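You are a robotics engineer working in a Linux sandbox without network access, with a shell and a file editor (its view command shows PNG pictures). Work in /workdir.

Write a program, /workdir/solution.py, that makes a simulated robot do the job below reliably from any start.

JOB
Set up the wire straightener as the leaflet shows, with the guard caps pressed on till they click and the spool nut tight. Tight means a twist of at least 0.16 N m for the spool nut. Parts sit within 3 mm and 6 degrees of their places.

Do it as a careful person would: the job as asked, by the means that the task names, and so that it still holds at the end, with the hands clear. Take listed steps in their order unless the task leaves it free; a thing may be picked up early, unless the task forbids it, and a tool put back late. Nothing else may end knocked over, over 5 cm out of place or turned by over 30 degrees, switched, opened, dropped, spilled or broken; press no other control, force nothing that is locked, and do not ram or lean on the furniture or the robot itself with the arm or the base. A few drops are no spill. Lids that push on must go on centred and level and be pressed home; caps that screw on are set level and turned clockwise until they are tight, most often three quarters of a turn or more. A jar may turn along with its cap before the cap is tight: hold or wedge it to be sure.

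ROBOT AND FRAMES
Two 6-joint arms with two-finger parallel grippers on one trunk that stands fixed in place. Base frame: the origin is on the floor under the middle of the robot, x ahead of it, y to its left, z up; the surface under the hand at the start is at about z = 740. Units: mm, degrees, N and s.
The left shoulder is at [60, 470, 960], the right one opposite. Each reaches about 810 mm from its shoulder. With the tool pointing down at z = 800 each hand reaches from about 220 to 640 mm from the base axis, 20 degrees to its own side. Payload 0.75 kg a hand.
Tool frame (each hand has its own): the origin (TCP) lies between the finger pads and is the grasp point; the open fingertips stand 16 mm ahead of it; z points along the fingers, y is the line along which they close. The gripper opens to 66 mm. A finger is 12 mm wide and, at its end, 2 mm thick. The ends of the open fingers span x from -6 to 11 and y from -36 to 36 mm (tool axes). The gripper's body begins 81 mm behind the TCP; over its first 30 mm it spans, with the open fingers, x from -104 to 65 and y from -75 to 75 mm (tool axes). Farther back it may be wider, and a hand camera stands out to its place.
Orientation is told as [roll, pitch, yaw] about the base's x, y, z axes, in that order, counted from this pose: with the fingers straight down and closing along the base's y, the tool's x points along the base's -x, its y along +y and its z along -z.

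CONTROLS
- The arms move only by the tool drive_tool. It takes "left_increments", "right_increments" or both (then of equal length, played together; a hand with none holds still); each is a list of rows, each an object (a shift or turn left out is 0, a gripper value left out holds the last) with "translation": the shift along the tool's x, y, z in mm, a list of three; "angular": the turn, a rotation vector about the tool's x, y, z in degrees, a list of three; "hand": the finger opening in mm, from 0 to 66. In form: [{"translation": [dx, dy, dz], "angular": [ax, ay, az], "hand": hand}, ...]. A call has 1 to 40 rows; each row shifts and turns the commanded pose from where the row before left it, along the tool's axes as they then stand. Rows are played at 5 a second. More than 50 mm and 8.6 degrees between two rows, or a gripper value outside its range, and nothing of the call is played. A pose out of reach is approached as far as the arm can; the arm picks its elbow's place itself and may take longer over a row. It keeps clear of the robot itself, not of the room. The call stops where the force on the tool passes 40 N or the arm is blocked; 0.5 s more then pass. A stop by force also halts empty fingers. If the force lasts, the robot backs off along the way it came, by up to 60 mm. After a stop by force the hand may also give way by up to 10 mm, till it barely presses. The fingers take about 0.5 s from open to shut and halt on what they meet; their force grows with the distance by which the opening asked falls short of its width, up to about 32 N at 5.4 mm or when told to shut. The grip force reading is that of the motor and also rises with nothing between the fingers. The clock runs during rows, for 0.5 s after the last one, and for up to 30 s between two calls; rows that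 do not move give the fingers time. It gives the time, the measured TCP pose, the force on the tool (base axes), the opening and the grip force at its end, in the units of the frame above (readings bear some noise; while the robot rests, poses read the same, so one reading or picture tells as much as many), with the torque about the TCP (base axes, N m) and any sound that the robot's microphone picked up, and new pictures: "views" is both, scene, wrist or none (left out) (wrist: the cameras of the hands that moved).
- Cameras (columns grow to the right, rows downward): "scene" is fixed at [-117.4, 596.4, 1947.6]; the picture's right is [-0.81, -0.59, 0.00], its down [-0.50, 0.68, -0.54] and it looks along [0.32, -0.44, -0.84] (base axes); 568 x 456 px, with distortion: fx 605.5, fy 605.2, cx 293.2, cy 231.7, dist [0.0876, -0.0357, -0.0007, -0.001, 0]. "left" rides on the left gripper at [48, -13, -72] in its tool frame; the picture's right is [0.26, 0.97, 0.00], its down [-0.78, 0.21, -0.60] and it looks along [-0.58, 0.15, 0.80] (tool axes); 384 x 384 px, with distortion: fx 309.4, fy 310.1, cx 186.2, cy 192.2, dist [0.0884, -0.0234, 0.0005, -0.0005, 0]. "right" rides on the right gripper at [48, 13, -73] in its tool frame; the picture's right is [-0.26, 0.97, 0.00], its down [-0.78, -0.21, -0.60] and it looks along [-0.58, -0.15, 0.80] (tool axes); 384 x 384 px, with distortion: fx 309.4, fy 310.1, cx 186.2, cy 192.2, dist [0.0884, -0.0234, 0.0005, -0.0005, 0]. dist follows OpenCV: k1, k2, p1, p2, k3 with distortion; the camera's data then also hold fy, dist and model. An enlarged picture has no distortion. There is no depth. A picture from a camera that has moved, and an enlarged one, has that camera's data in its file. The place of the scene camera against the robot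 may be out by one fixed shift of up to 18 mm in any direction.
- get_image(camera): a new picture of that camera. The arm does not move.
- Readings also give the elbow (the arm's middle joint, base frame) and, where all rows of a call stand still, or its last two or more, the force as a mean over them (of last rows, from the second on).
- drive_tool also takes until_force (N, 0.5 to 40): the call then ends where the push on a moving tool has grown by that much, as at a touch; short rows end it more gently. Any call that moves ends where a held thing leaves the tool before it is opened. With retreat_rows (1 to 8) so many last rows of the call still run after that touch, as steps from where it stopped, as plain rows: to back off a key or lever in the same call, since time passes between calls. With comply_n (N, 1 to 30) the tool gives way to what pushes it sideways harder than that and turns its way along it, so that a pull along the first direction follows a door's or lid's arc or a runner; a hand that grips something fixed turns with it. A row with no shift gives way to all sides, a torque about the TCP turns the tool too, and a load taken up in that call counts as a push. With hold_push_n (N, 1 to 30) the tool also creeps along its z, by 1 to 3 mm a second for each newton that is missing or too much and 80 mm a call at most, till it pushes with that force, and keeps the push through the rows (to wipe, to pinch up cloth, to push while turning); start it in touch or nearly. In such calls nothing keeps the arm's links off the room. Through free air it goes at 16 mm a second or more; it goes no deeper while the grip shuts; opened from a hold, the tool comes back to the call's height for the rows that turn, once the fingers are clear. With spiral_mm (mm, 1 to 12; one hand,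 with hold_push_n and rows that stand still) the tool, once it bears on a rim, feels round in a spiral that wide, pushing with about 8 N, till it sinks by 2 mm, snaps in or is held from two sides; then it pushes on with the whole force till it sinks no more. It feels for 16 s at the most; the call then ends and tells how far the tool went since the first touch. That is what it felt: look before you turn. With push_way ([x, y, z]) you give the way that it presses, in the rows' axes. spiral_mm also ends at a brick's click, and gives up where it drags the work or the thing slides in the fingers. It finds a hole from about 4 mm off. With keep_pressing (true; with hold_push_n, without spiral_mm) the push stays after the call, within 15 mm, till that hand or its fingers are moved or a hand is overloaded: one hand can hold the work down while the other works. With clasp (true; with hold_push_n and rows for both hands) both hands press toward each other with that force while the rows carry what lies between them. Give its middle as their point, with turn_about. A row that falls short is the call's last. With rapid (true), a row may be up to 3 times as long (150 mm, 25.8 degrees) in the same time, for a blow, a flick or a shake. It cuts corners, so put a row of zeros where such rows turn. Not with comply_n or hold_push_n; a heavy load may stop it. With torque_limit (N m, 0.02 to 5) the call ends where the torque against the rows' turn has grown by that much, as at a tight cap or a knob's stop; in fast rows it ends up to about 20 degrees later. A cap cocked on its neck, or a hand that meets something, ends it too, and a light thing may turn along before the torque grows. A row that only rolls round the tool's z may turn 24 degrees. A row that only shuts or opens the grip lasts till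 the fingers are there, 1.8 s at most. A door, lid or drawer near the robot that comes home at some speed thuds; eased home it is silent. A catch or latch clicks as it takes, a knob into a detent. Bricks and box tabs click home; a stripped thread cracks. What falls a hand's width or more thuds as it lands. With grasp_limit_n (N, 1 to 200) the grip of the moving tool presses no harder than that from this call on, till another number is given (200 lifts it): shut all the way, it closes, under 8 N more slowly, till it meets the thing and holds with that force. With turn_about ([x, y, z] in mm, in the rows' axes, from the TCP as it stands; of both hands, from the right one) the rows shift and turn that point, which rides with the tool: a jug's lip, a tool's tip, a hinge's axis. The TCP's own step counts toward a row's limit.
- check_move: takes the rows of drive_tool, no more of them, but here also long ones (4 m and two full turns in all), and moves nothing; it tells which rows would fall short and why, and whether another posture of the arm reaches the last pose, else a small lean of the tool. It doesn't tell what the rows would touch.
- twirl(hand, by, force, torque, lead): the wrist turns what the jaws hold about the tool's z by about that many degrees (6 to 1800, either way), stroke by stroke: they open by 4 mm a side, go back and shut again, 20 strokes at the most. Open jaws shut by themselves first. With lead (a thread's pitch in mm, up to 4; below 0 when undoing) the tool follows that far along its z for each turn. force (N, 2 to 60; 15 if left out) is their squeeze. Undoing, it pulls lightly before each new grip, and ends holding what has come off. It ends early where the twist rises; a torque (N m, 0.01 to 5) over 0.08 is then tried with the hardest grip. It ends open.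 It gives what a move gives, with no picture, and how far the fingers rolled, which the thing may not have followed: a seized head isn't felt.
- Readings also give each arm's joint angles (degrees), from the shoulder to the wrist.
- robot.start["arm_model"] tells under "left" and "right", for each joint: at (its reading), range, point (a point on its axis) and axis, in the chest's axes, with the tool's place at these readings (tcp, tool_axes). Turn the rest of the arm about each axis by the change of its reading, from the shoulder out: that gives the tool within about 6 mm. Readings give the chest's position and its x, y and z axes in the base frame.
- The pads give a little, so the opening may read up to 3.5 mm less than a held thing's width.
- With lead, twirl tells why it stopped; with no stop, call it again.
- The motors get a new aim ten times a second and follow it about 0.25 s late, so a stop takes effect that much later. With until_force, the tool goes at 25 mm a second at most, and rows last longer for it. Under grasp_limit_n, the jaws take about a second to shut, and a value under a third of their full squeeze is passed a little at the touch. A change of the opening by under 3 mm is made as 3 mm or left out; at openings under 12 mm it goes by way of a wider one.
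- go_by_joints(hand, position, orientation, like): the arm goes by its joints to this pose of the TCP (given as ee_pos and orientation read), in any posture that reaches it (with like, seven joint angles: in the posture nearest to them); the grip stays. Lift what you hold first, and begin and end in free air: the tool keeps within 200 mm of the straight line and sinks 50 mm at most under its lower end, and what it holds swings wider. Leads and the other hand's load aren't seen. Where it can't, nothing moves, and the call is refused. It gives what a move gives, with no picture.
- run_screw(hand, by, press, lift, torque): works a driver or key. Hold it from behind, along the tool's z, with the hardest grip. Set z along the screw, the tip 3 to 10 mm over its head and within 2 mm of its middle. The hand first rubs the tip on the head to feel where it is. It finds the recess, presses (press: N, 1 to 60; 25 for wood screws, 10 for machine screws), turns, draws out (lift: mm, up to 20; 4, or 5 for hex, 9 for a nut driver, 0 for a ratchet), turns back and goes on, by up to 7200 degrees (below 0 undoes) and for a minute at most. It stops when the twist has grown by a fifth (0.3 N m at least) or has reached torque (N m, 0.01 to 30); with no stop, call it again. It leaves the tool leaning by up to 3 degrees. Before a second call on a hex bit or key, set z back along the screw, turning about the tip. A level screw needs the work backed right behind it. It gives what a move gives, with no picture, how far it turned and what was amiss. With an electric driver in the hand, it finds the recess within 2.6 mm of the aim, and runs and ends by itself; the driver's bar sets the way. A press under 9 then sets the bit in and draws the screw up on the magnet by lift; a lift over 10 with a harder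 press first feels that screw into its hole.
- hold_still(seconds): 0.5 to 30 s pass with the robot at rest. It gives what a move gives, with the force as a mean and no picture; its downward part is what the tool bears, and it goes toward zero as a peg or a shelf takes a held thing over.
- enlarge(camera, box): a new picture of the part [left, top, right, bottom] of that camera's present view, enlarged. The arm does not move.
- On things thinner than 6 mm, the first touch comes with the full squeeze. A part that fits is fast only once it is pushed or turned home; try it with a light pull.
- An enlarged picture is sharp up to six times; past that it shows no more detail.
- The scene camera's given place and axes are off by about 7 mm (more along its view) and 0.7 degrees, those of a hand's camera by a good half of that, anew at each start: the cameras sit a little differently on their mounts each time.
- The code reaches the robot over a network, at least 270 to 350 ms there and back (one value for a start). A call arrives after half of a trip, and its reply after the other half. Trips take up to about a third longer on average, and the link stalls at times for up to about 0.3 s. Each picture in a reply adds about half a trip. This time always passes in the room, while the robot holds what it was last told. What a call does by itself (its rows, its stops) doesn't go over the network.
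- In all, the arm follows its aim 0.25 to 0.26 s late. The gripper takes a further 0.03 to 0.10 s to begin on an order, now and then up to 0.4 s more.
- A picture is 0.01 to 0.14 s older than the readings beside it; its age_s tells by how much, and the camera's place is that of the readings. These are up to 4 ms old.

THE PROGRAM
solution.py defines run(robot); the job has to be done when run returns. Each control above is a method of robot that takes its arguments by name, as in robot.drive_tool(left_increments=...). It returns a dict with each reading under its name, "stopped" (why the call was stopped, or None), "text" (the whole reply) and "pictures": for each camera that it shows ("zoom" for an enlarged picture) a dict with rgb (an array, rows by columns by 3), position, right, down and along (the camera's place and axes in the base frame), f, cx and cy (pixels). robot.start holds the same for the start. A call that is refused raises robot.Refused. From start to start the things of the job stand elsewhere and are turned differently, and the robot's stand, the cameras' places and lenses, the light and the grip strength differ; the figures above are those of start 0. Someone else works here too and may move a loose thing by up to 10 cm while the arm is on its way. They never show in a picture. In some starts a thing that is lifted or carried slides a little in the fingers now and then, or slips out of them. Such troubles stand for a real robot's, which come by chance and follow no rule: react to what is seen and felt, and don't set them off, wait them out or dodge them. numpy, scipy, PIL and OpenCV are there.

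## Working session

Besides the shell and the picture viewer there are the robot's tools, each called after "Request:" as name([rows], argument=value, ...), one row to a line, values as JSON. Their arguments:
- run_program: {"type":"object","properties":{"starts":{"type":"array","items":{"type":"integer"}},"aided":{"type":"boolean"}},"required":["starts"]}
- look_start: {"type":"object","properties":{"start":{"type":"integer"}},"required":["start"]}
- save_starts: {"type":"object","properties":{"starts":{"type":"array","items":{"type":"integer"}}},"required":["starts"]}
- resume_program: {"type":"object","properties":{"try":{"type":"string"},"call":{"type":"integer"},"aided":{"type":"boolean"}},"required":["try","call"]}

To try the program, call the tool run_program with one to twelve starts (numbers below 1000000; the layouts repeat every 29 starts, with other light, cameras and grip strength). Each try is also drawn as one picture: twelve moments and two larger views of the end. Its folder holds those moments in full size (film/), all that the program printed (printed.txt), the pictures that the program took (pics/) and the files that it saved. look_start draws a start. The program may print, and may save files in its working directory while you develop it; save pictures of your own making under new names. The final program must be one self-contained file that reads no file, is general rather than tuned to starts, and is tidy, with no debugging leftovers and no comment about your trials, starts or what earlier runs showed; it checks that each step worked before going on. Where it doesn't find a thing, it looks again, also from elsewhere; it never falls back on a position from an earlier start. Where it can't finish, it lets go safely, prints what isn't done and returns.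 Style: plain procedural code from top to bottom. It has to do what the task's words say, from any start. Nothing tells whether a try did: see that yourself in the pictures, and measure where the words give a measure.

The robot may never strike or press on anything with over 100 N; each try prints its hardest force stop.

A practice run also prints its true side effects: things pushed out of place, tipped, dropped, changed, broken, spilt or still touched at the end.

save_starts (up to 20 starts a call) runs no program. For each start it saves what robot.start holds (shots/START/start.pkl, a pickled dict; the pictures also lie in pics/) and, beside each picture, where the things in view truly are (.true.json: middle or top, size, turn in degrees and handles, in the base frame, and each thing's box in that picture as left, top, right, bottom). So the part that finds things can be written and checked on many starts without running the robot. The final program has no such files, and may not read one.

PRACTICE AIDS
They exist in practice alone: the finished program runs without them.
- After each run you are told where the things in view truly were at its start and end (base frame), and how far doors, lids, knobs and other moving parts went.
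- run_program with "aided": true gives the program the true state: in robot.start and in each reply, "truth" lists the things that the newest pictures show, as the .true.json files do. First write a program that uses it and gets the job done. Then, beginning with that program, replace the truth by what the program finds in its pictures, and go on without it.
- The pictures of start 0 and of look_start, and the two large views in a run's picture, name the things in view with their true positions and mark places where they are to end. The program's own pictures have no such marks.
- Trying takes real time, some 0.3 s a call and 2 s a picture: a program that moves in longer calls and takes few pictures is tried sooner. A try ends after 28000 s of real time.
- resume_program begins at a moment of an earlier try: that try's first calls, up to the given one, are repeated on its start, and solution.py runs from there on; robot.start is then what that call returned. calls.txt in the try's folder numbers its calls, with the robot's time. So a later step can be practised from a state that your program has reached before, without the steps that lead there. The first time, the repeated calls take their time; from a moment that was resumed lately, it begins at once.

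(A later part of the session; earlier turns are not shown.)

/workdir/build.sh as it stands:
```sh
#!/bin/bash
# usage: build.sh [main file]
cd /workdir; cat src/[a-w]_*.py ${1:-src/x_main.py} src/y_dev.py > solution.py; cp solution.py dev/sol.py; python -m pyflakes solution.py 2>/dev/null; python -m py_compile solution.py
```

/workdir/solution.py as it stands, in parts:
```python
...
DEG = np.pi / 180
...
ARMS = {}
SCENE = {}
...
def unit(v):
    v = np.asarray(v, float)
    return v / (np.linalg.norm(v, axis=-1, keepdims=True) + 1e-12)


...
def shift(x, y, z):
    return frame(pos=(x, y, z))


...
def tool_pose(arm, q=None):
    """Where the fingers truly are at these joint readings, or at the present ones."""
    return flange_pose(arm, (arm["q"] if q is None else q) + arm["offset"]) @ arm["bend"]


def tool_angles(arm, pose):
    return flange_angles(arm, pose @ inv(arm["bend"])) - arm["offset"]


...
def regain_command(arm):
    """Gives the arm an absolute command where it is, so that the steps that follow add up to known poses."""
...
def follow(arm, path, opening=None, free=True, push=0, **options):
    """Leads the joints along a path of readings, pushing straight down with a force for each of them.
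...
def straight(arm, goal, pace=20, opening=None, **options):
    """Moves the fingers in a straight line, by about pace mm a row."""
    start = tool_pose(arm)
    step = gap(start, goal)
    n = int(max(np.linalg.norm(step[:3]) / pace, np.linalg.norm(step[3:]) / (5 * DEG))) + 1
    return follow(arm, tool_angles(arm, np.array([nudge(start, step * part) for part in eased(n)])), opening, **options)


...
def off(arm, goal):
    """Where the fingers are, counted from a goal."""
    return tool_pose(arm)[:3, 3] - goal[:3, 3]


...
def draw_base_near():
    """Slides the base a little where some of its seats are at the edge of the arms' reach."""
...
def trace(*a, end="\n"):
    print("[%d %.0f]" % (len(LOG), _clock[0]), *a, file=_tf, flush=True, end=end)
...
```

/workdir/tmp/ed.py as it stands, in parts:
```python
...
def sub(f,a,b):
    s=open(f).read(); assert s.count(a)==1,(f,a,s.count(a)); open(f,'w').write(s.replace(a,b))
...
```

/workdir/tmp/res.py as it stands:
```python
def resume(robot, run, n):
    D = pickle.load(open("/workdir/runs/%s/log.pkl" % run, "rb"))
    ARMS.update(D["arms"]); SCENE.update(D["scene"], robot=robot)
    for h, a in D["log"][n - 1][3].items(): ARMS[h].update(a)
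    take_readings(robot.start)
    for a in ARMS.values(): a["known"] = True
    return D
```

View /workdir/tmp/a.png

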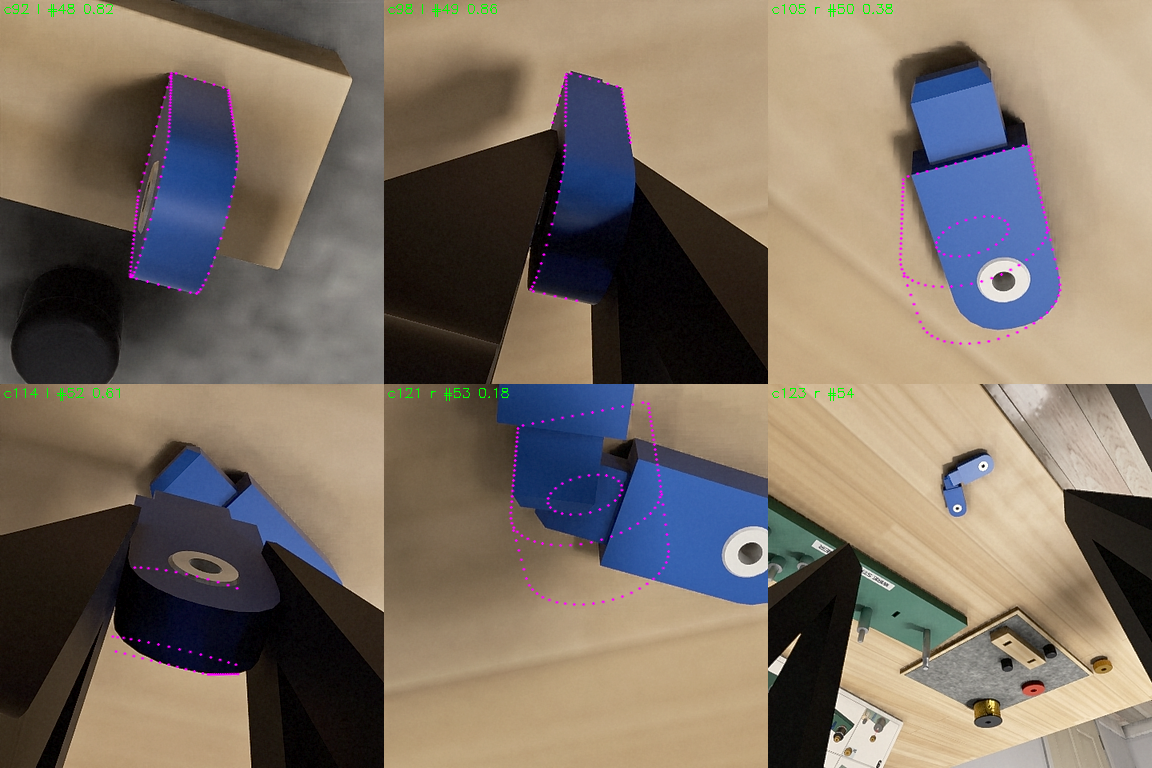

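View /workdir/runs/023_start158/film.png

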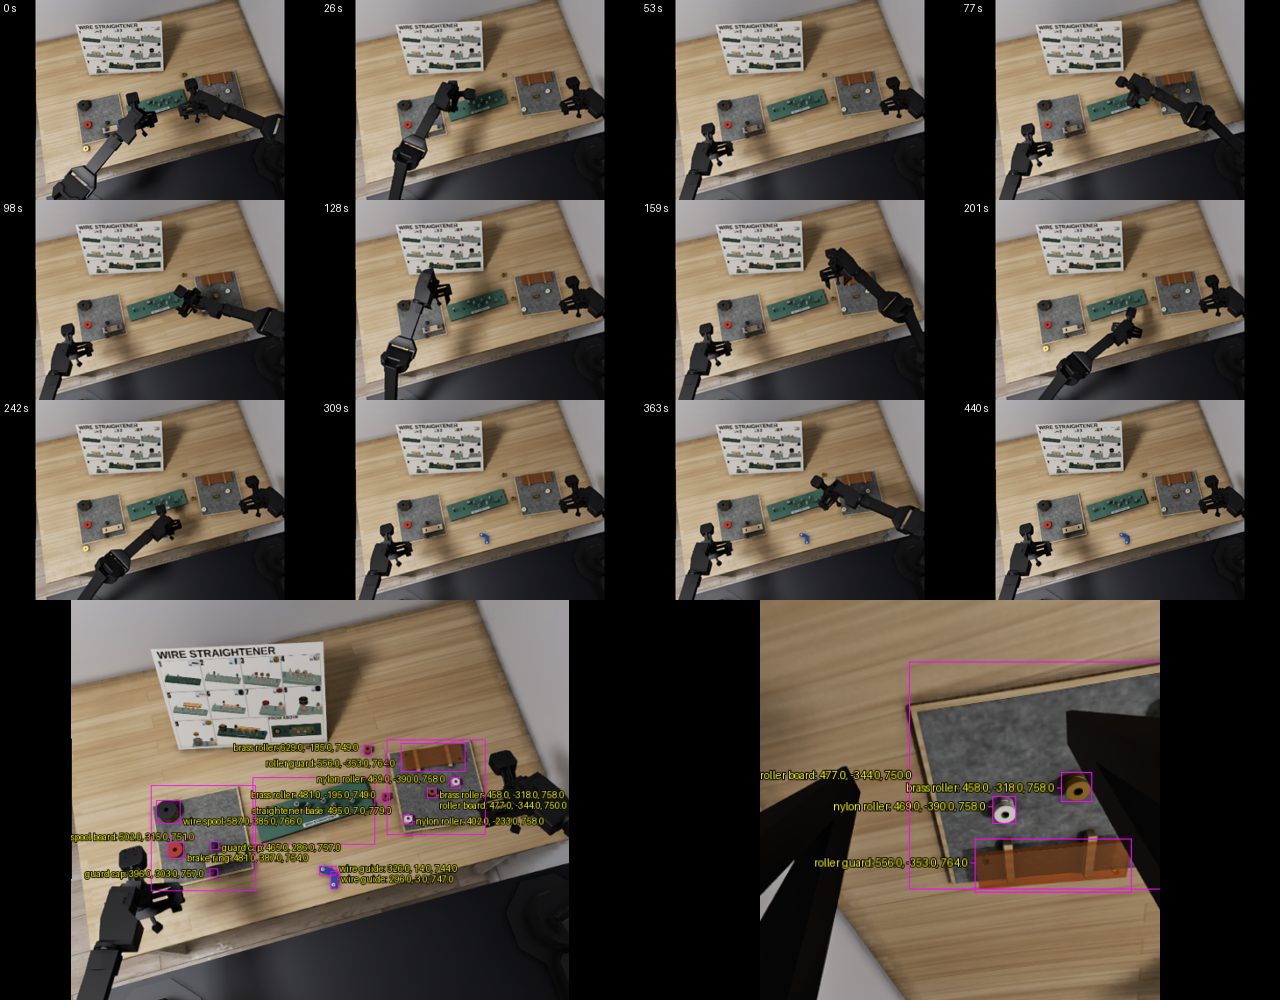

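```bash
cd /workdir; cat src/i_base.py src/x_main.py; grep -n "cost" -A60 runs/023_start162/trace.txt | cut -c1-260 | head -100
```

```text
# ---------------------------------------------------------------- drawing the base within reach
# An arm can slide the base only toward its own shoulder or away from it, and only with leverage; a push needs more of it.

HANDLES = np.array([(*SPINDLE, 24), (*POSTS[1], 24), (*BACK_PINS[2], 23)])
FRICTION_RADIUS = 125.0


def reach_cost(bases):
    """How hard the seats are to reach with the base at each of these poses. Guides and guard can only be held in a few planes."""
    def nearest(pts, arms):
        return np.min([np.linalg.norm(carry(bases, pts) - arm["shoulder"], axis=2).min(1) for arm in arms], 0)

    guide = hand_pose(np.array([[0], [90], [180], [270]]) * DEG, np.array([0, 24, 48]) * DEG)[..., :3, 2].reshape(-1, 3)
    guard = (spin(0, np.array([[-5], [5]]) * DEG) @ hand_pose(0, np.array([-30, 0, 30]) * DEG))[..., :3, 2].reshape(-1, 3)
    beyond = [(nearest([(x, y, HAND)], ARMS.values()) - 600) / 50 for x, y in SLOTS + POSTS + [SPINDLE]]
    beyond += [(nearest((x, y, 18) - HAND * guide, ARMS.values()) - 535) / 19 for x, y in SLOTS]
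    beyond += [(nearest((32, 0, 45) - HAND * guard, [ARMS["right"]]) - 560) / 19]
    return (np.maximum(beyond, 0) ** 2).sum(0)


def base_room(bases):
    """The least distance between the base's outline at each of these poses and the things round it."""
    outline = carry(bases, np.vstack(box_edges(0, 0, 0, 160, 45, ANY, 18))[:, :3])
    things = floors()[:2] + SCENE["fixtures"] + [part_block(part) for part in SCENE["parts"] if part["seat"] is None]
    room = outline[..., 0].min(1) - min(board[0, 3] for board in SCENE["boards"]) + 255
    return np.min([room] + [level_gap(outline, [one]).min((1, 2)) for one in things if level_gap(SCENE["base"][:3, 3], [one]) < 300], 0)


def slides(bases, room, leverage):
    """Where bases get to when a hand pulls or pushes a peg: the arm, the peg, the poses, and the effort of getting to each."""
    for arm in ARMS.values():
        for handle in HANDLES:
            for step, count, least in ((18, 5, leverage), (-20, 2, leverage + 0.25)):
                poses, effort = bases, 0
                for _ in range(count):
                    peg = carry(poses, [handle])[:, 0]
                    way = (arm["shoulder"] - peg) * (1, 1, 0)
                    lever = np.cross(peg - poses[:, :3, 3], unit(way))[:, 2] / FRICTION_RADIUS
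                    move, far = step / (1 + lever ** 2), np.linalg.norm(way, axis=1) - min(step, 0)
                    poses = frame(pos=unit(way) * move[:, None]) @ poses @ spin(2, move * lever / FRICTION_RADIUS)
                    possible = (far < 732) & (np.abs(lever) > least) & (base_room(poses) > room)
                    effort = np.maximum(effort, np.where(possible, 1.5 + (step < 0) + np.maximum(far - 708, 0) / 2.5, np.inf))
                    yield arm, handle, poses, effort


def best_slide(first, leverage):
    """The first of a few slides that make the seats much easier to reach and keep the base near its first pose; or None."""
    def cost(bases):
        moved = inv(first) @ bases
        strayed = np.array([np.linalg.norm(moved[:, :2, 3], axis=1) / 45, np.abs(heading(moved[:, :, 0])) / (27 * DEG)])
        hard = reach_cost(bases)
        return hard + 2 * np.maximum(hard - 5, 0) + (strayed + np.maximum(strayed - 1, 0) / 2).sum(0)

    bases = SCENE["base"][None]
    room = min(12, base_room(first[None])[0] - 1, max(4, base_room(bases)[0] - 1))
    best, least, routes = None, cost(bases)[0], [(None, 1.0)]
    trace("cost", least, end=" ")
    for _ in range(16 * (least > 3)):
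        ends = {}
        for arm, handle, poses, more in slides(bases, room, leverage):
            fine = np.isfinite(more)
            for k, total in zip(np.flatnonzero(fine), cost(poses[fine])):
                slide, effort = routes[k][0] or (arm, handle, poses[k]), routes[k][1] + more[k]
                cell = (*np.round(poses[k, :2, 3] / 20), round(heading(poses[k, :, 0]) / (7 * DEG)))
                if cell not in ends or total + effort < ends[cell][0]:
                    ends[cell] = total + effort, poses[k], (slide, effort)
                if total + effort < least:
                    best, least, bp = slide, total + effort, poses[k]
        ends = [end for end in ends.values() if end[2][1] + 2 < least]
        if not ends:
            break
        _, bases, routes = zip(*ends)
        bases = np.array(bases)
    trace("better place", best is not None and (round(least, 1), np.round(gap(first, best[2]) / np.r_[1, 1, 1, DEG, DEG, DEG]), np.round(gap(first, bp) / np.r_[1, 1, 1, DEG, DEG, DEG])))
    return best


def drag_base(arm, handle, target):
    """Takes the base by a post or by the spindle and slides it along the table. Tells whether it came along."""
    place = carry(SCENE["base"], handle)
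    step = carry(target, handle) - place
    peg = {"kind": "peg", "pose": flat_pose(*place, heading(step))}
    # A finger behind the peg holds it better than friction does.
    yaws, tilts = (np.ravel(grid) * DEG for grid in np.meshgrid(np.arange(0, 180, 15), np.arange(-52, 53, 4)))
    options = hand_pose(yaws, tilts) @ shift(-PAD, 0, -8.8), np.full(len(yaws), 18), 5 * np.cos(yaws) ** 2
    costs, turns = grip_costs(arm, peg, peg["pose"], 40, options)
    grips = peg["pose"] @ symmetries("peg")[turns] @ options[0]
    costs[~reachable(arm, shift(*step) @ grips)] = np.inf
    grip = grips[np.argmin(costs)]
    trace("drag", arm["hand"], handle, step, '%.1f' % costs.min(), 'tilt', round(180 - slant(grip) / DEG), 'yaw', round(yaws[np.argmin(costs)] / DEG), 'q2', round(tool_angles(arm, grip)[2] / DEG))
    if np.isinf(costs.min()) or not travel(take_turn(arm), raised(grip, 45), 26):
        return False
    settle(arm, raised(grip, 45), (1.5, 3), 2)
    straight(arm, grip, pace=6, free=False)
    set_fingers(arm, 0, 2)
    held, goal, lead = arm["width"] > 6, shift(*step) @ grip, np.zeros(3)
    inward = unit((arm["shoulder"] - goal[:3, 3]) * (1, 1, 0))
    # Lifting the peg a little eases the slide. A pull with a bent elbow does that by itself.
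    lift = 12 * (step @ inward < 0 or arm["q"][2] < 55 * DEG)
    for _ in range(2 * held):
        reply = straight(arm, shift(*lead) @ goal, pace=5, free=False, push=-lift)
        trace("dragged", np.round(off(arm, goal), 1), arm["force"], arm["width"])
        lead = -inward * np.clip(off(arm, goal) @ inward, -15, 15)
        if reply["stopped"] or np.linalg.norm(lead) < 4:
            break
    straight(arm, tool_pose(arm), free=False)
    let_go(arm, 26, 45)
    found = find_base(arm)
    if found:
        move_base(levelled(found["pose"]))
    return (carry(SCENE["base"], handle) - place) @ step > step @ step / 4


def draw_base_near():
    """Slides the base a little where some of its seats are at the edge of the arms' reach."""
    first = SCENE["base"]
    misses = 0
    for _ in range(24):
        slide = best_slide(first, 0.42 + 0.04 * misses) if misses < 7 else None
        if slide is None:
            break
        misses += not drag_base(*slide)


# ---------------------------------------------------------------- the job

STEPS = ([("guide", shift(x, y, 0)) for x, y in SLOTS]
         + [("brass roller", shift(x, y, 21.8)) for x, y in BACK_PINS] + [("nylon roller", shift(x, y, 21.8)) for x, y in FRONT_PINS]
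         + [("guard", shift(32, 0, 35.2))] + [("cap", shift(x, y, 46.2)) for x, y in POSTS]
         + [(kind, shift(*SPINDLE, z)) for kind, z in (("ring", 5), ("spool", 27), ("nut", 52))])


def assemble(robot, steps):
    """Does the leaflet's steps in order and strikes each off the list once it is done. Tells whether the nut ended tight."""
    wake(robot)
    if not learn_arms() or not survey():
        print("The base or the boards with the parts were not found.")
        return False
    draw_base_near()
    # The farther slot comes first: the nearer one may be needed to pass its guide from hand to hand.
    steps[:2] = sorted(steps[:2], key=lambda step: -np.linalg.norm((SCENE["base"] @ step[1])[:3, 3] - ARMS["left"]["shoulder"]))
    while steps:
        trace("=====", steps[0][0], steps[0][1][:3, 3])
        part = install(*steps[0])
        if part is None:
            trace("FAILED")
            return False
        del steps[0]
    return tighten(part)


def withdraw():
    """Sets down what a hand still holds and takes both hands out of the way."""
    if SCENE["load"]:
        put_aside(*SCENE["load"])
    for arm in ARMS.values():
        park(arm)


def run(robot):
    steps, tight = list(STEPS), False
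    try:
        tight = assemble(robot, steps)
    except robot.Refused as refusal:
        print("Stopped by a refused command:", refusal)
    try:
        withdraw()
    except robot.Refused as refusal:
        print("The hands could not be withdrawn:", refusal)
    undone = [kind + " not fitted" for kind, _ in steps] + ["spool nut not tight"] * (not tight)
    trace("END", undone)
    print("Not done: " + ", ".join(undone) + "." if undone else "The wire straightener is set up.")
53:[94 191] cost 202.50188509619701 [94 191] better place (np.float64(18.4), array([-33., -25.,   0.,   0.,   0.,  10.]), array([-81.,  31.,   0.,   0.,   0.,  45.]))
54-[94 191] drag right [-125.    0.   24.] [-21.57 -52.51   0.  ] 2.1 tilt 8 yaw 105 q2 61
55-[98 209] dragged [8.3 2.2 0.9] [ 20.4  22.6 -12.3] 9.7
56-[99 211] dragged [ 4.4 -2.9  1.2] [ 21.4  21.7 -12. ] 9.7
57-[104 218] spot 525 -60 [314.  87.] [np.float64(0.75), np.float64(0.49)]
58:[104 218] cost 81.60298556892289 [104 218] better place (np.float64(18.3), array([-47., -18.,   0.,   0.,   0.,  14.]), array([-79.,  16.,   0.,   0.,   0.,  42.]))
59-[104 218] drag left [76.  10.5 23. ] [-12.29  13.26   0.  ] 6.9 tilt 48 yaw 0 q2 49
60-[113 246] STOPPED drive_tool stopped in row 4 (left hand): the force on the tool passed its limit at 40 N (the readings
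61-[114 248] STOPPED drive_tool stopped in row 4 (left hand): the force on the tool passed its limit at 40 N (the readings
62-[115 248] spot 607 -22 [160.  84.] [np.float64(0.31), np.float64(0.75), np.float64(0.37), np.float64(0.47), np.float64(0.31), np.float64(0.43)]
63-[116 251] STOPPED drive_tool stopped in row 3 (left hand): the force on the tool passed its limit at 40 N (the readings
64-[117 251] spot 606 -21 [161.  82.] [np.float64(0.34), np.float64(0.41), np.float64(0.35), np.float64(0.4), np.float64(0.31), np.float64(0.42)]
65-[121 259] spot 543 -43 [286.  94.] [np.float64(0.89), np.float64(0.89), np.float64(0.89), np.float64(0.48), np.float64(0.48), np.float64(0.47)]
66:[121 259] cost 110.78587557879858 [121 259] better place (np.float64(16.8), array([-42.,  -1.,   0.,   0.,   0.,  20.]), array([-74.,  33.,   0.,   0.,   0.,  47.]))
67-[121 259] drag left [76.  10.5 23. ] [-25.41  25.7    0.  ] 7.8 tilt 52 yaw 165 q2 48
68-[125 274] STOPPED drive_tool stopped in row 4 (left hand): the force on the tool passed its limit at 40 N (the readings
69-[125 274] dragged [ 24.7 -27.1   0.3] [-8.9  6.3  1.4] 7.7
70-[132 284] spot 531 -53 [318.  96.] [np.float64(0.8), np.float64(0.46)]
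71:[132 284] cost 108.84632875708142 [132 284] better place (np.float64(17.8), array([-42.,  -4.,   0.,   0.,   0.,  19.]), array([-74.,  30.,   0.,   0.,   0.,  47.]))
72-[132 284] drag left [76.  10.5 23. ] [-25.34  25.76   0.  ] 7.1 tilt 48 yaw 0 q2 48
73-[138 300] STOPPED drive_tool stopped in row 4 (left hand): the force on the tool passed its limit at 40 N (the readings
74-[138 300] dragged [ 26.  -26.    0.8] [-5.5  4.7  0.2] 7.6
75-[145 309] spot 529 -50 [317.  95.] [np.float64(0.81), np.float64(0.46)]
76:[145 309] cost 108.20660989547218 [145 309] better place (np.float64(16.6), array([-51.,   9.,   0.,   0.,   0.,  23.]), array([-75.,  33.,   0.,   0.,   0.,  44.]))
77-[145 309] drag left [76.  10.5 23. ] [-38.36  38.24   0.  ] 7.6 tilt 52 yaw 165 q2 49
78-[151 325] STOPPED drive_tool stopped in row 4 (left hand): the force on the tool passed its limit at 40 N (the readings
79-[151 325] dragged [ 37.1 -36.5  -1.5] [-11.7   7.    1.2] 7.6
80-[158 335] spot 528 -50 [316.  95.] [np.float64(0.81), np.float64(0.46)]
81:[158 335] cost 108.85469295449515 [158 335] better place (np.float64(17.0), array([-42.,  -2.,   0.,   0.,   0.,  20.]), array([-75.,  32.,   0.,   0.,   0.,  47.]))
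82-[158 335] drag left [76.  10.5 23. ] [-25.38  25.72   0.  ] 7.8 tilt 52 yaw 165 q2 48
83-[162 347] STOPPED drive_tool stopped in row 4 (left hand): the force on the tool passed its limit at 40 N (the readings
84-[162 347] dragged [ 25.5 -26.4  -0.3] [-12.8   7.7   2.3] 7.7
85-[169 357] spot 530 -51 [318.  95.] [np.float64(0.81), np.float64(0.46)]
86:[169 357] cost 108.76517813549178 [169 357] better place False
87-[169 357] ===== guide [142.8   0.    0. ]
88-[169 357] NO PLAN
89-[169 357] NO PLAN
90-[172 371] scan 61 guide guide [518. 291. 777.] 1 1.12
91-[173 371] scan 62 guide guide [521. 227. 777.] 1 1.27
92-[173 371] NO PLAN
93-[173 371] NO PLAN
94-[176 380] scan 64 guide guide [517. 291. 777.] 1 1.26
95-[177 380] scan 65 guide guide [521. 226. 776.] 1 1.30
96-[177 380] NO PLAN
97-[177 380] NO PLAN
98-[180 387] scan 67 guide guide [516. 292. 778.] 1 1.25
99-[181 387] scan 68 guide guide [520. 227. 777.] 1 1.30
100-[181 387] NO PLAN
101-[181 387] FAILED
102-[183 393] END ['guide not fitted', 'guide not fitted', 'brass roller not fitted', 'brass roller not fitted', 'brass roller not fitted', 'nylon roller not fitted', 'nylon roller not fitted', 'guard not fitted', 'cap not fitted', 'cap not fitted', 'ring not 
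103-[183 393] real 711
```

```bash
cd /workdir; cat src/d_arm.py; cat tmp/dry2.py
```

```text
# ---------------------------------------------------------------- moving the arms
# Joint angles are counted about the axes z, y, y, z, y, z of the upright arm. The true angles are those read plus
# the arm's "offset"; "bend" is what is left between the flange and the fingers.

UPPER_ARM, UPPER_LEAN, FOREARM, HAND = 305.85, 11.23 * DEG, 300.0, 199.8
JOINT_LOW = np.array([-170, -21, 41, -150, 12, -168]) * DEG
JOINT_HIGH = np.array([170, 67, 165, 150, 121, 168]) * DEG
JOINT_STIFFNESS = np.array([43, 265, 227, 10.4, 37.2, 10.4]) * 1000
CRUISE = 862.0


def flange_pose(arm, q):
    q = np.moveaxis(q, -1, 0)
    upper = shift(*arm["shoulder"]) @ spin(2, q[0]) @ spin(1, q[1] + UPPER_LEAN) @ shift(0, 0, UPPER_ARM)
    wrist = upper @ spin(1, q[2] - UPPER_LEAN) @ shift(0, 0, FOREARM)
    return wrist @ spin(2, q[3]) @ spin(1, q[4]) @ spin(2, q[5]) @ shift(0, 0, HAND)


def flange_angles(arm, pose):
    """The elbow-up joint angles for one pose or an array of them; out of reach, the elbow is straight."""
    wrist = pose[..., :3, 3] - HAND * pose[..., :3, 2] - arm["shoulder"]
    elbow = np.arccos(np.clip(((wrist ** 2).sum(-1) - UPPER_ARM ** 2 - FOREARM ** 2) / (2 * UPPER_ARM * FOREARM), -1, 1))
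    upper = (np.arctan2(np.hypot(wrist[..., 0], wrist[..., 1]), wrist[..., 2])
             - np.arctan2(FOREARM * np.sin(elbow), UPPER_ARM + FOREARM * np.cos(elbow)))
    rest = spin(1, -upper - elbow) @ spin(2, -heading(wrist)) @ pose
    return np.stack([heading(wrist), upper - UPPER_LEAN, elbow + UPPER_LEAN, heading(rest[..., 2]), slant(rest),
                     np.arctan2(rest[..., 2, 1], -rest[..., 2, 0])], -1)


def tool_pose(arm, q=None):
    """Where the fingers truly are at these joint readings, or at the present ones."""
    return flange_pose(arm, (arm["q"] if q is None else q) + arm["offset"]) @ arm["bend"]


def tool_angles(arm, pose):
    return flange_angles(arm, pose @ inv(arm["bend"])) - arm["offset"]


def reachable(arm, pose):
    q = tool_angles(arm, pose)
    clear_of_trunk = q[..., 0] * arm["side"] > -67 * DEG
    return ((q > JOINT_LOW) & (q < JOINT_HIGH)).all(-1) & (q[..., 2] + arm["offset"][2] > JOINT_LOW[2]) & clear_of_trunk


def take_readings(reply):
    for hand, arm in ARMS.items():
        if hand + "_ee_pos" in reply:
            rot = Rotation.from_euler("xyz", reply[hand + "_orientation"], degrees=True).as_matrix()
            arm["read"] = frame(rot, reply[hand + "_ee_pos"]) @ spin(1, np.pi)
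            arm["q"] = flange_angles(arm, arm["read"])
            arm["width"] = reply[hand + "_gripper_width"]
            arm["force"] = np.array(reply[hand + "_wrist_force"])


def call(control, **options):
    reply = getattr(SCENE["robot"], control)(**options)
    take_readings(reply)
    SCENE["sounds"] += re.findall("snap|click|pop", str(reply.get("heard")))
    return reply


def joint_lag(arm, q, sense):
    """How far the command has to lead each joint: its sag, and its friction against the sense (-1 to 1) of its move."""
    lever = UPPER_ARM * np.sin(q[1] + UPPER_LEAN) + FOREARM * np.sin(q[1] + q[2])
    friction = np.array([0.13, 0.35 + 0.0011 * lever, 0.22, 0.16, 0.2, 0.17])
    return arm["sag"] + (np.array([0, -0.0026 * lever, -0.4, 0, 0, 0]) + sense * friction) * DEG


def play(arm, commands, opening=None, **options):
    """Drives the arm through commanded poses. After a stop the command is only roughly known."""
    rows, reply = [], None
    for command in commands:
        step = gap(arm["command"], command)
        for left in range(int(max(np.linalg.norm(step[:3]) / 48, np.linalg.norm(step[3:]) / (8.3 * DEG))) + 1, 0, -1):
            step = gap(arm["command"], command) / left
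            arm["command"] = nudge(arm["command"], step)
            rows.append({"translation": step[:3].tolist(), "angular": (step[3:] / DEG).tolist()})
            if opening is not None:
                rows[-1]["hand"] = float(np.clip(opening, 0, 66))
    for first in range(0, len(rows), 40):
        reply = call("drive_tool", **{arm["hand"] + "_increments": rows[first:first + 40]}, **options)
        if "out of reach" in reply["text"]:
            reply = dict(reply, stopped="out of reach")
        if reply["stopped"]:
            lose_command(arm)
            break
    return reply


def lose_command(arm):
    arm.update(command=arm["read"], known=False, sense=np.zeros(6))


def regain_command(arm):
    """Gives the arm an absolute command where it is, so that the steps that follow add up to known poses."""
    arm["sag"] = np.zeros(6)
    command = flange_pose(arm, arm["q"] + joint_lag(arm, arm["q"], 0))
    angles = Rotation.from_matrix((command @ spin(1, np.pi))[:3, :3]).as_euler("xyz", degrees=True)
    like = np.insert(arm["q"] / DEG * (arm["side"] * -1.0) ** np.array([1, 0, 0, 1, 0, 1]), 2, 0)
    try:
        call("go_by_joints", hand=arm["hand"], position=command[:3, 3].tolist(), orientation=angles.tolist(), like=like.tolist())
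    except SCENE["robot"].Refused:
        trace("REFUSED")
        return
    arm.update(command=command, known=True, sense=np.zeros(6))


def follow(arm, path, opening=None, free=True, push=0, **options):
    """Leads the joints along a path of readings, pushing straight down with a force for each of them.
    In free air, what is left of the lag is learned from the result."""
    commands, last = [], arm["q"]
    for q, force in zip(path, np.broadcast_to(push, len(path))):
        arm["sense"] = np.clip(arm["sense"] + (q - last) / (0.12 * DEG), -1, 1)
        levers = (tool_pose(arm, q)[2, 3] - tool_pose(arm, q + 0.001 * np.eye(6))[:, 2, 3]) / 0.001
        commands.append(q + joint_lag(arm, q, arm["sense"]) + force * levers / JOINT_STIFFNESS)
        last = q
    reply = play(arm, flange_pose(arm, np.array(commands)), opening, **options)
    if free and not reply["stopped"]:
        arm["sag"] = np.clip(arm["sag"] + np.clip(0.6 * (last - arm["q"]), -0.6 * DEG, 0.6 * DEG), -1.2 * DEG, 1.2 * DEG)
        arm["known"] &= np.linalg.norm(tool_pose(arm)[:3, 3] - tool_pose(arm, last)[:3, 3]) < 12
    return reply


def eased(n):
    """Fractions of a move, row by row, that start and end gently."""
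    part = np.arange(1, n + 1) / n
    return (part + (1 - np.cos(np.pi * part)) / 2) / 2


def straight(arm, goal, pace=20, opening=None, **options):
    """Moves the fingers in a straight line, by about pace mm a row."""
    start = tool_pose(arm)
    step = gap(start, goal)
    n = int(max(np.linalg.norm(step[:3]) / pace, np.linalg.norm(step[3:]) / (5 * DEG))) + 1
    return follow(arm, tool_angles(arm, np.array([nudge(start, step * part) for part in eased(n)])), opening, **options)


def settle(arm, goal, within, tries=4):
    """Corrects the fingers' place until they are this near to the goal, level and in height."""
    for _ in range(tries):
        miss = goal[:3, 3] - tool_pose(arm)[:3, 3]
        if np.hypot(miss[0], miss[1]) < within[0] and abs(miss[2]) < within[1]:
            return
        straight(arm, goal)


def set_fingers(arm, opening, rows=1, **options):
    return play(arm, [arm["command"]] * rows, opening, **options)


def travel(arm, goal, opening=None):
    """Goes to a pose by the joints, with the fingers above everything on the table for the way across."""
    start, end = arm["q"], tool_angles(arm, goal)
    here = tool_pose(arm)
    far = np.linalg.norm(goal[:2, 3] - here[:2, 3]) + 150 * np.linalg.norm(gap(here, goal)[3:])
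    part = np.linspace(0, 1, 60)
    poses = tool_pose(arm, start + np.outer(part, end - start))
    floor = min(CRUISE, max(here[2, 3], goal[2, 3]) + far / 2)
    poses[:, 2, 3] = np.maximum(poses[:, 2, 3], floor)
    poses[1:-1] = [within_reach(arm, pose) for pose in poses[1:-1]]
    poses = np.concatenate([frame(here[:3, :3], np.linspace(here[:3, 3], poses[0, :3, 3], 15)), poses,
                            frame(goal[:3, :3], np.linspace(poses[-1, :3, 3], goal[:3, 3], 15))])
    path = tool_angles(arm, poses)
    path[:, 5] = np.unwrap(path[:, 5])
    path[0], path[-1] = start, end
    moves = np.diff(tool_pose(arm, path)[:, :3, 3], axis=0)
    length = np.r_[0, np.cumsum(np.maximum(np.linalg.norm(moves, axis=1) / 30, np.abs(np.diff(path, axis=0)).max(1) / (6 * DEG)) + 1e-6)]
    marks = eased(int(length[-1]) + 1) * length[-1]
    reply = follow(arm, np.stack([np.interp(marks, length, joint) for joint in path.T], -1), opening)
    if reply["stopped"] in (None, "out of reach"):
        if not arm["known"]:
            regain_command(arm)
        if 6 < np.linalg.norm(gap(tool_pose(arm), goal)[:3]) < 25:
            straight(arm, goal)
    return np.linalg.norm(gap(tool_pose(arm), goal)[:3]) < 8


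def within_reach(arm, pose):
    """A pose drawn in toward the shoulder as far as the elbow and the tall things in the room need,
    or pushed out till the elbow no longer stands out behind."""
    inward = unit((arm["shoulder"] - pose[:3, 3]) * (1, 1, 0))
    poses = frame(pose[:3, :3], pose[:3, 3] + np.outer(np.r_[0:150:5, -10:-200:-10], inward))
    q = tool_angles(arm, poses)
    bent = (q[:, 2] + min(0, arm["offset"][2]) > JOINT_LOW[2] - 3 * DEG) & (q[:, 1] > JOINT_LOW[1])
    tall = [one for one in SCENE["fixtures"] if one[6] > 800 and level_gap(pose[:3, 3], [one]) < 200]
    return poses[np.argmax(2 * bent + (headroom(poses, 66, tall) > 3))]


def snap(arm, middle=None, radius=None, fingers=True):
    """A picture from the hand's camera: all of its view, or enlarged round a ball. The fingers count as covered."""
    camera = tool_pose(arm) @ arm["mount"]
    box = [0, 0, 384, 384]
    if middle is not None:
        seen = carry(inv(camera), middle)
        half = np.clip(arm["f"] * radius / max(seen[2], 20), 32, 192)
        corner = np.clip(pixels(arm, seen) - half, 0, 384 - 2 * half)
        box = [int(v) for v in (*corner, *(np.floor(corner) + int(2 * half)))]
    zoom = call("enlarge", camera=arm["hand"], box=box)["pictures"]["zoom"]
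    pic = picture(zoom["rgb"] * arm["balance"], zoom["f"], (zoom["cx"], zoom["cy"]), camera)
    for side in (1, -1) if fingers else ():
        cover(pic, carry(tool_pose(arm), finger_corners(arm["width"], side, -48)), 1 + pic["f"] / 150)
    return pic
from dry import *
import io, contextlib
from multiprocessing import Pool
def one(s):
    buf=io.StringIO(); sol._tf=buf
    setup(s); first=SCENE['base']; t=time.time(); n=0; c0=reach_cost(first[None])[0]
    for k in range(24):
        m=best_slide(first,.42)
        if m is None: break
        n+=1; SCENE['base']=m[2]
    g=loose_parts('guard')[0]
    if np.linalg.norm((middle(g)-ARMS['right']['shoulder'])[:2])>590: g['pose']=shift(-24,0,0)@g['pose']
    return '%2d cost %.1f>%.1f drags %d moved %s '%(s,c0,reach_cost(SCENE['base'][None])[0],n,np.round(gap(first,SCENE['base'])/np.r_[1,1,1,DEG,DEG,DEG])[[0,1,5]])+dry(('guide','guard'))
if __name__=='__main__':
    with Pool(4) as P:
        for r in P.imap(one,list(map(int,sys.argv[1:])) or range(29)): print(r,flush=True)
```

```bash
cd /workdir; grep -h "drag\|STOPPED" runs/022_start133/trace.txt | cut -c1-150; echo; for r in 023_start148 023_start149 023_start170; do grep -h "drag\|STOPPED\|better" runs/$r/trace.txt | cut -c1-190; echo; done; cat tmp/res.py; cat src/y_dev.py; sed -n 108,135p runs/023_start162/calls.txt | cut -c1-200
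```

```text
[0 0] drag right [-125.    0.   24.] [-21.57 -52.51   0.  ] 2.1 tilt 8 yaw 105 q2 61
[4 183] dragged [11.5 -0.6  0.4] [ 20.7  21.4 -12.3] 9.9
[5 185] dragged [ 8.2 -4.7  0.9] [ 23.1  21.1 -12.8] 9.9
[10 192] drag left [76.  10.5 23. ] [-12.3   13.25   0.  ] 7.0 tilt 48 yaw 0 q2 48
[16 212] STOPPED drive_tool stopped in row 5 (left hand): the force on the tool passed its limit at 40 N (the readings
[16 212] dragged [14.   4.1  3.1] [-13.8  12.3   2.7] 7.6
[23 221] drag left [76.  10.5 23. ] [-38.52  38.05   0.  ] 7.1 tilt 44 yaw 0 q2 47
[29 236] STOPPED drive_tool stopped in row 3 (left hand): the force on the tool passed its limit at 40 N (the readings
[29 236] dragged [ 37.1 -34.   -0.7] [-21.   19.6   4.4] 7.8
[36 245] drag left [76.  10.5 23. ] [-38.72  37.83   0.  ] 6.6 tilt 44 yaw 0 q2 49
[42 260] STOPPED drive_tool stopped in row 5 (left hand): the force on the tool passed its limit at 40 N (the readings
[42 260] dragged [ 35.1 -30.5   1.2] [-21.5  20.9   6.3] 7.6
[49 269] drag left [-125.    0.   24.] [ 10.32 -17.15   0.  ] 5.4 tilt 40 yaw 0 q2 63
[53 282] dragged [ 0.9 -2.  -0.4] [-16.5  29.   -7.7] 9.9
[58 289] drag left [76.  10.5 23. ] [-67.59  59.4    0.  ] 6.5 tilt 48 yaw 165 q2 54
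[63 306] dragged [9.8 1.6 1.4] [ 17.7 -14.2 -13.2] 7.6
[64 307] dragged [5.2 5.3 1.6] [ 17.5 -13.5 -15. ] 7.8

[96 202] cost 206.8727588496237 [96 202] better place (np.float64(8.3), array([ -9., -41.,   0.,   0.,   0., -16.]), array([-15., -80.,   0.,   0.,   0., -27.]))
[96 202] drag right [104. -18.  24.] [-60.64 -38.76   0.  ] 6.5 tilt 48 yaw 15 q2 56
[102 221] dragged [ 7.1 -3.3  0.5] [ 19.4  10.6 -17.5] 13.6
[107 229] cost 59.36564287741902 [107 229] better place (np.float64(6.8), array([-14., -80.,   0.,   0.,   0., -31.]), array([-14., -80.,   0.,   0.,   0., -31.]))
[107 229] drag right [104. -18.  24.] [-64.62 -32.76   0.  ] 4.5 tilt 32 yaw 45 q2 56
[112 244] dragged [6.2 1.6 3.3] [23.5 11.8 -9.9] 13.8
[113 245] dragged [-0.5 -1.2  3.5] [ 20.9  13.2 -10.4] 13.8
[118 253] cost 4.287982714058763 [118 253] better place False
[569 1136] STOPPED drive_tool stopped in row 16 (left hand): the torque grew by the amount asked; the commanded pose is 
[581 1155] STOPPED drive_tool stopped in row 3 (left hand): the torque grew by the amount asked; the commanded pose is n

[95 206] cost 84.67119383996601 [95 206] better place (np.float64(11.6), array([ 13., -44.,   0.,   0.,   0.,  21.]), array([  3., -75.,   0.,   0.,   0.,  22.]))
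[95 206] drag right [-125.    0.   24.] [-58.13 -69.1    0.  ] 6.1 tilt 44 yaw 15 q2 55
[100 226] dragged [-6.1  6.5  0.2] [ 11.8  18.4 -14.5] 9.7
[105 234] cost 20.55437097015295 [105 234] better place (np.float64(8.6), array([  8., -63.,   0.,   0.,   0.,  27.]), array([  8., -78.,   0.,   0.,   0.,  24.]))
[105 234] drag right [-125.    0.   24.] [-19.64 -30.16   0.  ] 3.9 tilt 24 yaw 135 q2 58
[109 248] dragged [ 1.9  4.1 -0.7] [ 15.2  22.3 -10.7] 9.7
[110 250] dragged [-0.3  0.8 -0.7] [ 13.7  21.8 -12.8] 9.7
[115 258] cost 8.943477232290755 [115 258] better place (np.float64(8.3), array([ -5., -63.,   0.,   0.,   0.,  23.]), array([ -5., -77.,   0.,   0.,   0.,  20.]))
[115 258] drag left [-125.    0.   24.] [-5.55 18.02  0.  ] 2.5 tilt 16 yaw 75 q2 58
[122 276] STOPPED drive_tool stopped in row 4 (left hand): the force on the tool passed its limit at 40 N (the readings
[122 276] dragged [  5.6 -14.1   1.3] [-11.7  18.3  -0.2] 9.7
[129 286] cost 6.612137525157415 [129 286] better place False
[576 1220] STOPPED drive_tool stopped in row 32 (left hand): the torque grew by the amount asked; the commanded pose is 
[588 1241] STOPPED drive_tool stopped in row 3 (left hand): the torque grew by the amount asked; the commanded pose is n

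[94 190] cost 4.755876428268288 [94 190] better place (np.float64(4.0), array([ 22., -25.,   0.,   0.,   0.,  12.]), array([ 22., -25.,   0.,   0.,   0.,  12.]))
[94 190] drag left [-125.    0.   24.] [-34.1   45.29   0.  ] 5.2 tilt 40 yaw 30 q2 57
[100 207] dragged [10.9  7.5 -1.5] [ 22.6 -17.  -14.7] 9.5
[101 208] dragged [ 8.6 11.5 -1.6] [ 22.2 -14.9 -13.8] 9.5
[106 216] cost 1.6358195376235782 [106 216] better place False
[582 1219] STOPPED drive_tool stopped in row 7 (left hand): the torque grew by the amount asked; the commanded pose is n
[594 1236] STOPPED drive_tool stopped in row 2 (left hand): the torque grew by the amount asked; the commanded pose is n

def resume(robot, run, n):
    D = pickle.load(open("/workdir/runs/%s/log.pkl" % run, "rb"))
    ARMS.update(D["arms"]); SCENE.update(D["scene"], robot=robot)
    for h, a in D["log"][n - 1][3].items(): ARMS[h].update(a)
    take_readings(robot.start)
    for a in ARMS.values(): a["known"] = True
    return D


# ---- DEV
import pickle, time, traceback, os
LOG = []
_tf = open("trace.txt", "w") if __name__ != "sol" else __import__("sys").stdout
def trace(*a, end="\n"):
    print("[%d %.0f]" % (len(LOG), _clock[0]), *a, file=_tf, flush=True, end=end)
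_clock = [0]
_call = call
TRUTH = {}
def call(control, **options):
    reply = _call(control, **options)
    _clock[0] = reply.get("clock", _clock[0])
    if "truth" in reply: TRUTH["now"] = reply["truth"]
    LOG.append((control, options, {k: v for k, v in reply.items() if k != "pictures"},
                {h: {k: np.copy(a[k]) for k in ("q", "sag", "sense", "offset", "bend", "command") if k in a} for h, a in ARMS.items()}))
    if reply.get("stopped"): trace("STOPPED", control, reply["stopped"][:90])
    if "out of reach" in reply["text"]: trace("SHORT", reply["text"].split("out of reach")[1][38:130].split("\n")[0])
    if reply.get("heard"): trace("HEARD", reply["heard"])
    return reply
_snap = snap
PICS = []
def snap(arm, *a, **k):
    pic = _snap(arm, *a, **k)
    pic["id"] = len(PICS)
    PICS.append({"call": len(LOG), "hand": arm["hand"], "rgb": np.uint8(np.clip(pic["rgb"], 0, 255)), "f": pic["f"], "c": pic["c"], "camera": pic["camera"], "tool": tool_pose(arm),
                 "width": arm["width"], "base": SCENE["base"], "fits": [], "truth": TRUTH.get("now"), "free": pic["free"]})
    return pic
_fit = fit
def fit(views, *a, **k):
    r = _fit(views, *a, **k)
    for pic, model in views:
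        if "id" in pic:
            seen = inv(pic["camera"]) @ r["pose"]
            keep, uv, _ = view_edges(pic, seen, model(inv(seen)[:3, 3]))
            PICS[pic["id"]]["fits"].append((r["score"], r["pose"], np.float32(uv[keep])))
    return r
_run = run
def run(robot):
    np.set_printoptions(precision=2, suppress=True, linewidth=200)
    t = time.time()
    try:
        _run(robot)
    except Exception:
        traceback.print_exc(file=_tf); print(traceback.format_exc()[-300:])
    finally:
        for p in PICS: p["free"] = np.packbits(p["free"])
        pickle.dump({"log": LOG, "pics": PICS, "arms": ARMS, "scene": {k: v for k, v in SCENE.items() if k != "robot"}}, open("log.pkl", "wb"))
        trace("real", round(time.time() - t))
108 233.6 s drive_tool
109 236.0 s drive_tool
110 237.4 s drive_tool
111 238.5 s drive_tool
112 244.5 s drive_tool
113 246.1 s drive_tool
114 247.6 s drive_tool
115 247.9 s enlarge
116 251.2 s drive_tool
117 251.5 s enlarge
118 257.3 s drive_tool
119 258.3 s go_by_joints
120 259.3 s drive_tool
121 259.7 s enlarge
122 269.0 s drive_tool
123 271.4 s drive_tool
124 272.8 s drive_tool
125 274.3 s drive_tool
126 275.3 s drive_tool
127 276.7 s drive_tool
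128 278.7 s drive_tool
129 282.1 s drive_tool
130 283.1 s go_by_joints
131 284.1 s drive_tool
132 284.4 s enlarge
133 292.0 s drive_tool
134 293.0 s drive_tool
135 294.2 s drive_tool
```

```bash
cd /workdir; ./build.sh; cat tmp/res.py >> solution.py; cat >> solution.py <<'EOF'

def _run(robot):
    D = resume(robot, "023_start162", 124)
    arm = ARMS["left"]
    start = tool_pose(arm)
    inward = unit((arm["shoulder"] - start[:3, 3]) * (1, 1, 0))
    trace("start", np.round(arm["q"] / DEG), arm["force"], arm["width"])
    for lift in (0, 8, 16):
        for d in (0, 1, 2, 3, 4, 5, 6, 7, 8, 10, 12, 14, 16, 19, 22):
            goal = shift(*inward * d) @ start
            r = follow(arm, tool_angles(arm, goal[None]), free=False, push=-lift)
            o = off(arm, start)
            trace("lift", lift, "d", d, "moved %.1f z %.1f" % (o @ inward, o[2]), "F rad %.1f side %.1f z %.1f" % (arm["force"] @ inward, np.cross(inward, arm["force"])[2], arm["force"][2]), np.round(r["left_ft_torque"], 2))
            if r["stopped"] or o @ inward > 6: break
        straight(arm, tool_pose(arm), free=False)
        if r["stopped"]:
            regain_command(arm)
        start = tool_pose(arm)
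EOF
```

```text
(no output)
```

Request:
resume_program(try="023_start162", call=124)

```text
start 162: the program ran to its end; ended at 297 s after 23 calls; force stops 5, the hardest at 40 N; side effects: ws base is still touched; picture: runs/024_start162/film.png
truly, at the start (base frame, mm): straightener base middle [550.0, -26.0, 779.0], turned 11.0 degrees; brake ring middle [708.0, 429.0, 752.0], turned 123.0 degrees; wire spool middle [580.0, 259.0, 766.0], turned 20.0 degrees; brass roller middle [534.0, -213.0, 758.0], turned -59.0 degrees; nylon roller middle [674.0, -201.0, 758.0], turned -2.0 degrees; brass roller middle [597.0, -176.0, 750.0], turned 9.0 degrees; nylon roller middle [460.0, -439.0, 749.0], turned -158.0 degrees; brass roller middle [503.0, -402.0, 758.0], turned 89.0 degrees; roller guard middle [675.0, -320.0, 764.0], turned -90.0 degrees; wire guide middle [515.0, 290.0, 773.0], turned -87.0 degrees; wire guide middle [519.0, 225.0, 773.0], turned -87.0 degrees; spool nut middle [492.0, 178.0, 751.0], turned 168.0 degrees; guard cap middle [477.0, 459.0, 748.0], turned -153.0 degrees; guard cap middle [601.0, 464.0, 748.0], turned 15.0 degrees; spool board middle [589.0, 314.0, 751.0], turned -87.0 degrees; roller board middle [595.0, -320.0, 750.0], turned -90.0 degrees
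truly, at the end (base frame, mm): straightener base middle [526.0, -51.0, 779.0], turned 25.0 degrees; brake ring middle [708.0, 429.0, 752.0], turned 123.0 degrees; wire spool middle [580.0, 259.0, 766.0], turned 20.0 degrees; brass roller middle [534.0, -213.0, 758.0], turned -59.0 degrees; nylon roller middle [674.0, -201.0, 758.0], turned -2.0 degrees; brass roller middle [597.0, -176.0, 750.0], turned 9.0 degrees; nylon roller middle [460.0, -439.0, 749.0], turned -158.0 degrees; brass roller middle [503.0, -402.0, 758.0], turned 89.0 degrees; roller guard middle [675.0, -320.0, 764.0], turned -90.0 degrees; wire guide middle [515.0, 290.0, 773.0], turned -87.0 degrees; wire guide middle [519.0, 225.0, 773.0], turned -87.0 degrees; spool nut middle [492.0, 178.0, 751.0], turned 168.0 degrees; guard cap middle [477.0, 459.0, 748.0], turned -153.0 degrees; guard cap middle [601.0, 464.0, 748.0], turned 15.0 degrees; straightener leaflet middle [876.0, 91.0, 873.0], turned -103.0 degrees; roller board middle [595.0, -320.0, 750.0], turned -90.0 degrees
```

```bash
cd /workdir; cat runs/024*/trace.txt | cut -c1-150
```

```text
[0 0] start [-38.  65.  48. -46.  26.  61.] [-5.8  4.2  6.6] 7.7
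[1 274] lift 0 d 0 moved 0.0 z -0.0 F rad 1.7 side -0.1 z 4.7 [ 0.23  0.21 -0.14]
[2 275] lift 0 d 1 moved 0.3 z 0.1 F rad -23.4 side -3.6 z -10.7 [ 0.01  0.32 -0.2 ]
[3 276] lift 0 d 2 moved 0.4 z 0.1 F rad -27.6 side -2.8 z -15.1 [-0.13  0.3  -0.23]
[4 277] lift 0 d 3 moved 1.2 z 0.2 F rad -30.9 side -0.7 z -15.1 [ 0.01 -0.14  0.12]
[5 278] lift 0 d 4 moved 2.4 z 0.0 F rad -31.2 side -2.4 z -15.5 [ 0.07  0.12 -0.17]
[6 279] lift 0 d 5 moved 3.4 z 0.3 F rad -32.2 side -3.1 z -14.7 [ 0.07  0.18 -0.27]
[7 280] lift 0 d 6 moved 4.3 z 0.2 F rad -31.7 side -3.7 z -15.0 [ 0.08  0.16 -0.3 ]
[8 281] lift 0 d 7 moved 5.8 z 0.1 F rad -30.9 side -3.0 z -13.9 [ 0.05  0.18 -0.27]
[9 282] lift 0 d 8 moved 6.0 z 0.1 F rad -29.5 side -3.9 z -14.9 [ 0.08  0.14 -0.23]
[10 283] lift 0 d 10 moved 7.8 z 0.2 F rad -31.2 side -3.0 z -14.2 [ 0.07  0.23 -0.28]
[12 285] lift 8 d 0 moved -0.1 z 0.1 F rad 0.3 side -0.4 z -13.3 [ 0.26 -0.27  0.01]
[13 286] lift 8 d 1 moved -0.3 z 0.2 F rad -12.3 side -2.5 z -17.6 [ 0.35 -0.04 -0.22]
[14 287] lift 8 d 2 moved -0.3 z 0.1 F rad -17.6 side -3.3 z -17.0 [ 0.35  0.01 -0.21]
[15 288] lift 8 d 3 moved -0.3 z -0.0 F rad -31.8 side -4.5 z -22.3 [ 0.25  0.05 -0.27]
[16 289] STOPPED drive_tool stopped in row 1 (left hand): the force on the tool passed its limit at 40 N (the readings
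[16 289] lift 8 d 4 moved -0.1 z 0.2 F rad -3.2 side -0.7 z -2.9 [-0.12  0.24 -0.11]
[19 293] lift 16 d 0 moved -1.6 z 1.7 F rad 3.1 side 0.3 z -16.8 [ 0.35 -0.23 -0.26]
[20 294] lift 16 d 1 moved -2.3 z 2.9 F rad -17.1 side -1.6 z -27.0 [ 0.37 -0.37 -0.01]
[21 295] STOPPED drive_tool stopped in row 1 (left hand): the force on the tool passed its limit at 40 N (the readings
[21 295] lift 16 d 2 moved -2.9 z 3.6 F rad -3.6 side 0.8 z -1.4 [-0.04  0.14 -0.16]
[23 297] real 39
```

```bash
cd /workdir; cat > tmp/e1.py <<'EOF'
import sys; sys.path.insert(0,'/workdir/tmp'); from ed import *
sub('i_base','''    # Lifting the peg a little eases the slide. A pull with a bent elbow does that by itself.
    lift = 12 * (step @ inward < 0 or arm["q"][2] < 55 * DEG)
''','''    # Lifting the peg a little eases a push. A pull does that by itself.
    lift = 12 * (step @ inward < 0)
''')
sub('i_base','pace=5, free=False, push=-lift','pace=2.5, free=False, push=-lift')
EOF
cat tmp/ed.py; ./py tmp/e1.py; ./build.sh; cat tmp/res.py >> solution.py; cat >> solution.py <<'EOF'

def _run(robot):
    D = resume(robot, "023_start162", 94)
    SCENE["base"] = D["pics"][[p["call"] <= 94 for p in D["pics"]].count(True) - 1]["base"]
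    draw_base_near()
EOF
```

```text
import re
def sub(f,a,b):
    s=open(f).read(); assert s.count(a)==1,(f,a,s.count(a)); open(f,'w').write(s.replace(a,b))
def setfn(f,name,new):
    s=open(f).read(); m=re.search(r'^def %s\(.*?(?=^\S|\Z)'%name,s[s.index('def %s('%name):].replace('\ndef','\ndef'),re.S|re.M) 
    i=s.index('def %s('%name); m=re.search(r'\n\n\n(?=\S)',s[i:]); j=i+m.start()+1 if m else len(s)
    open(f,'w').write(s[:i]+new.strip('\n')+'\n'+s[j:] if new else s[:i]+s[j+2:])Traceback (most recent call last):
  File "/workdir/tmp/e1.py", line 2, in <module>
    sub('i_base','''    # Lifting the peg a little eases the slide. A pull with a bent elbow does that by itself.
    ~~~^^^^^^^^^^^^^^^^^^^^^^^^^^^^^^^^^^^^^^^^^^^^^^^^^^^^^^^^^^^^^^^^^^^^^^^^^^^^^^^^^^^^^^^^^^^^^^^^^^^^^^^^^^
        lift = 12 * (step @ inward < 0 or arm["q"][2] < 55 * DEG)
        ^^^^^^^^^^^^^^^^^^^^^^^^^^^^^^^^^^^^^^^^^^^^^^^^^^^^^^^^^
    ''','''    # Lifting the peg a little eases a push. A pull does that by itself.
    ^^^^^^^^^^^^^^^^^^^^^^^^^^^^^^^^^^^^^^^^^^^^^^^^^^^^^^^^^^^^^^^^^^^^^^^^^^^^^^^
        lift = 12 * (step @ inward < 0)
        ^^^^^^^^^^^^^^^^^^^^^^^^^^^^^^^
    ''')
    ^^^^
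  File "/workdir/tmp/ed.py", line 3, in sub
    s=open(f).read(); assert s.count(a)==1,(f,a,s.count(a)); open(f,'w').write(s.replace(a,b))
      ~~~~^^^
FileNotFoundError: [Errno 2] No such file or directory: 'i_base'
```

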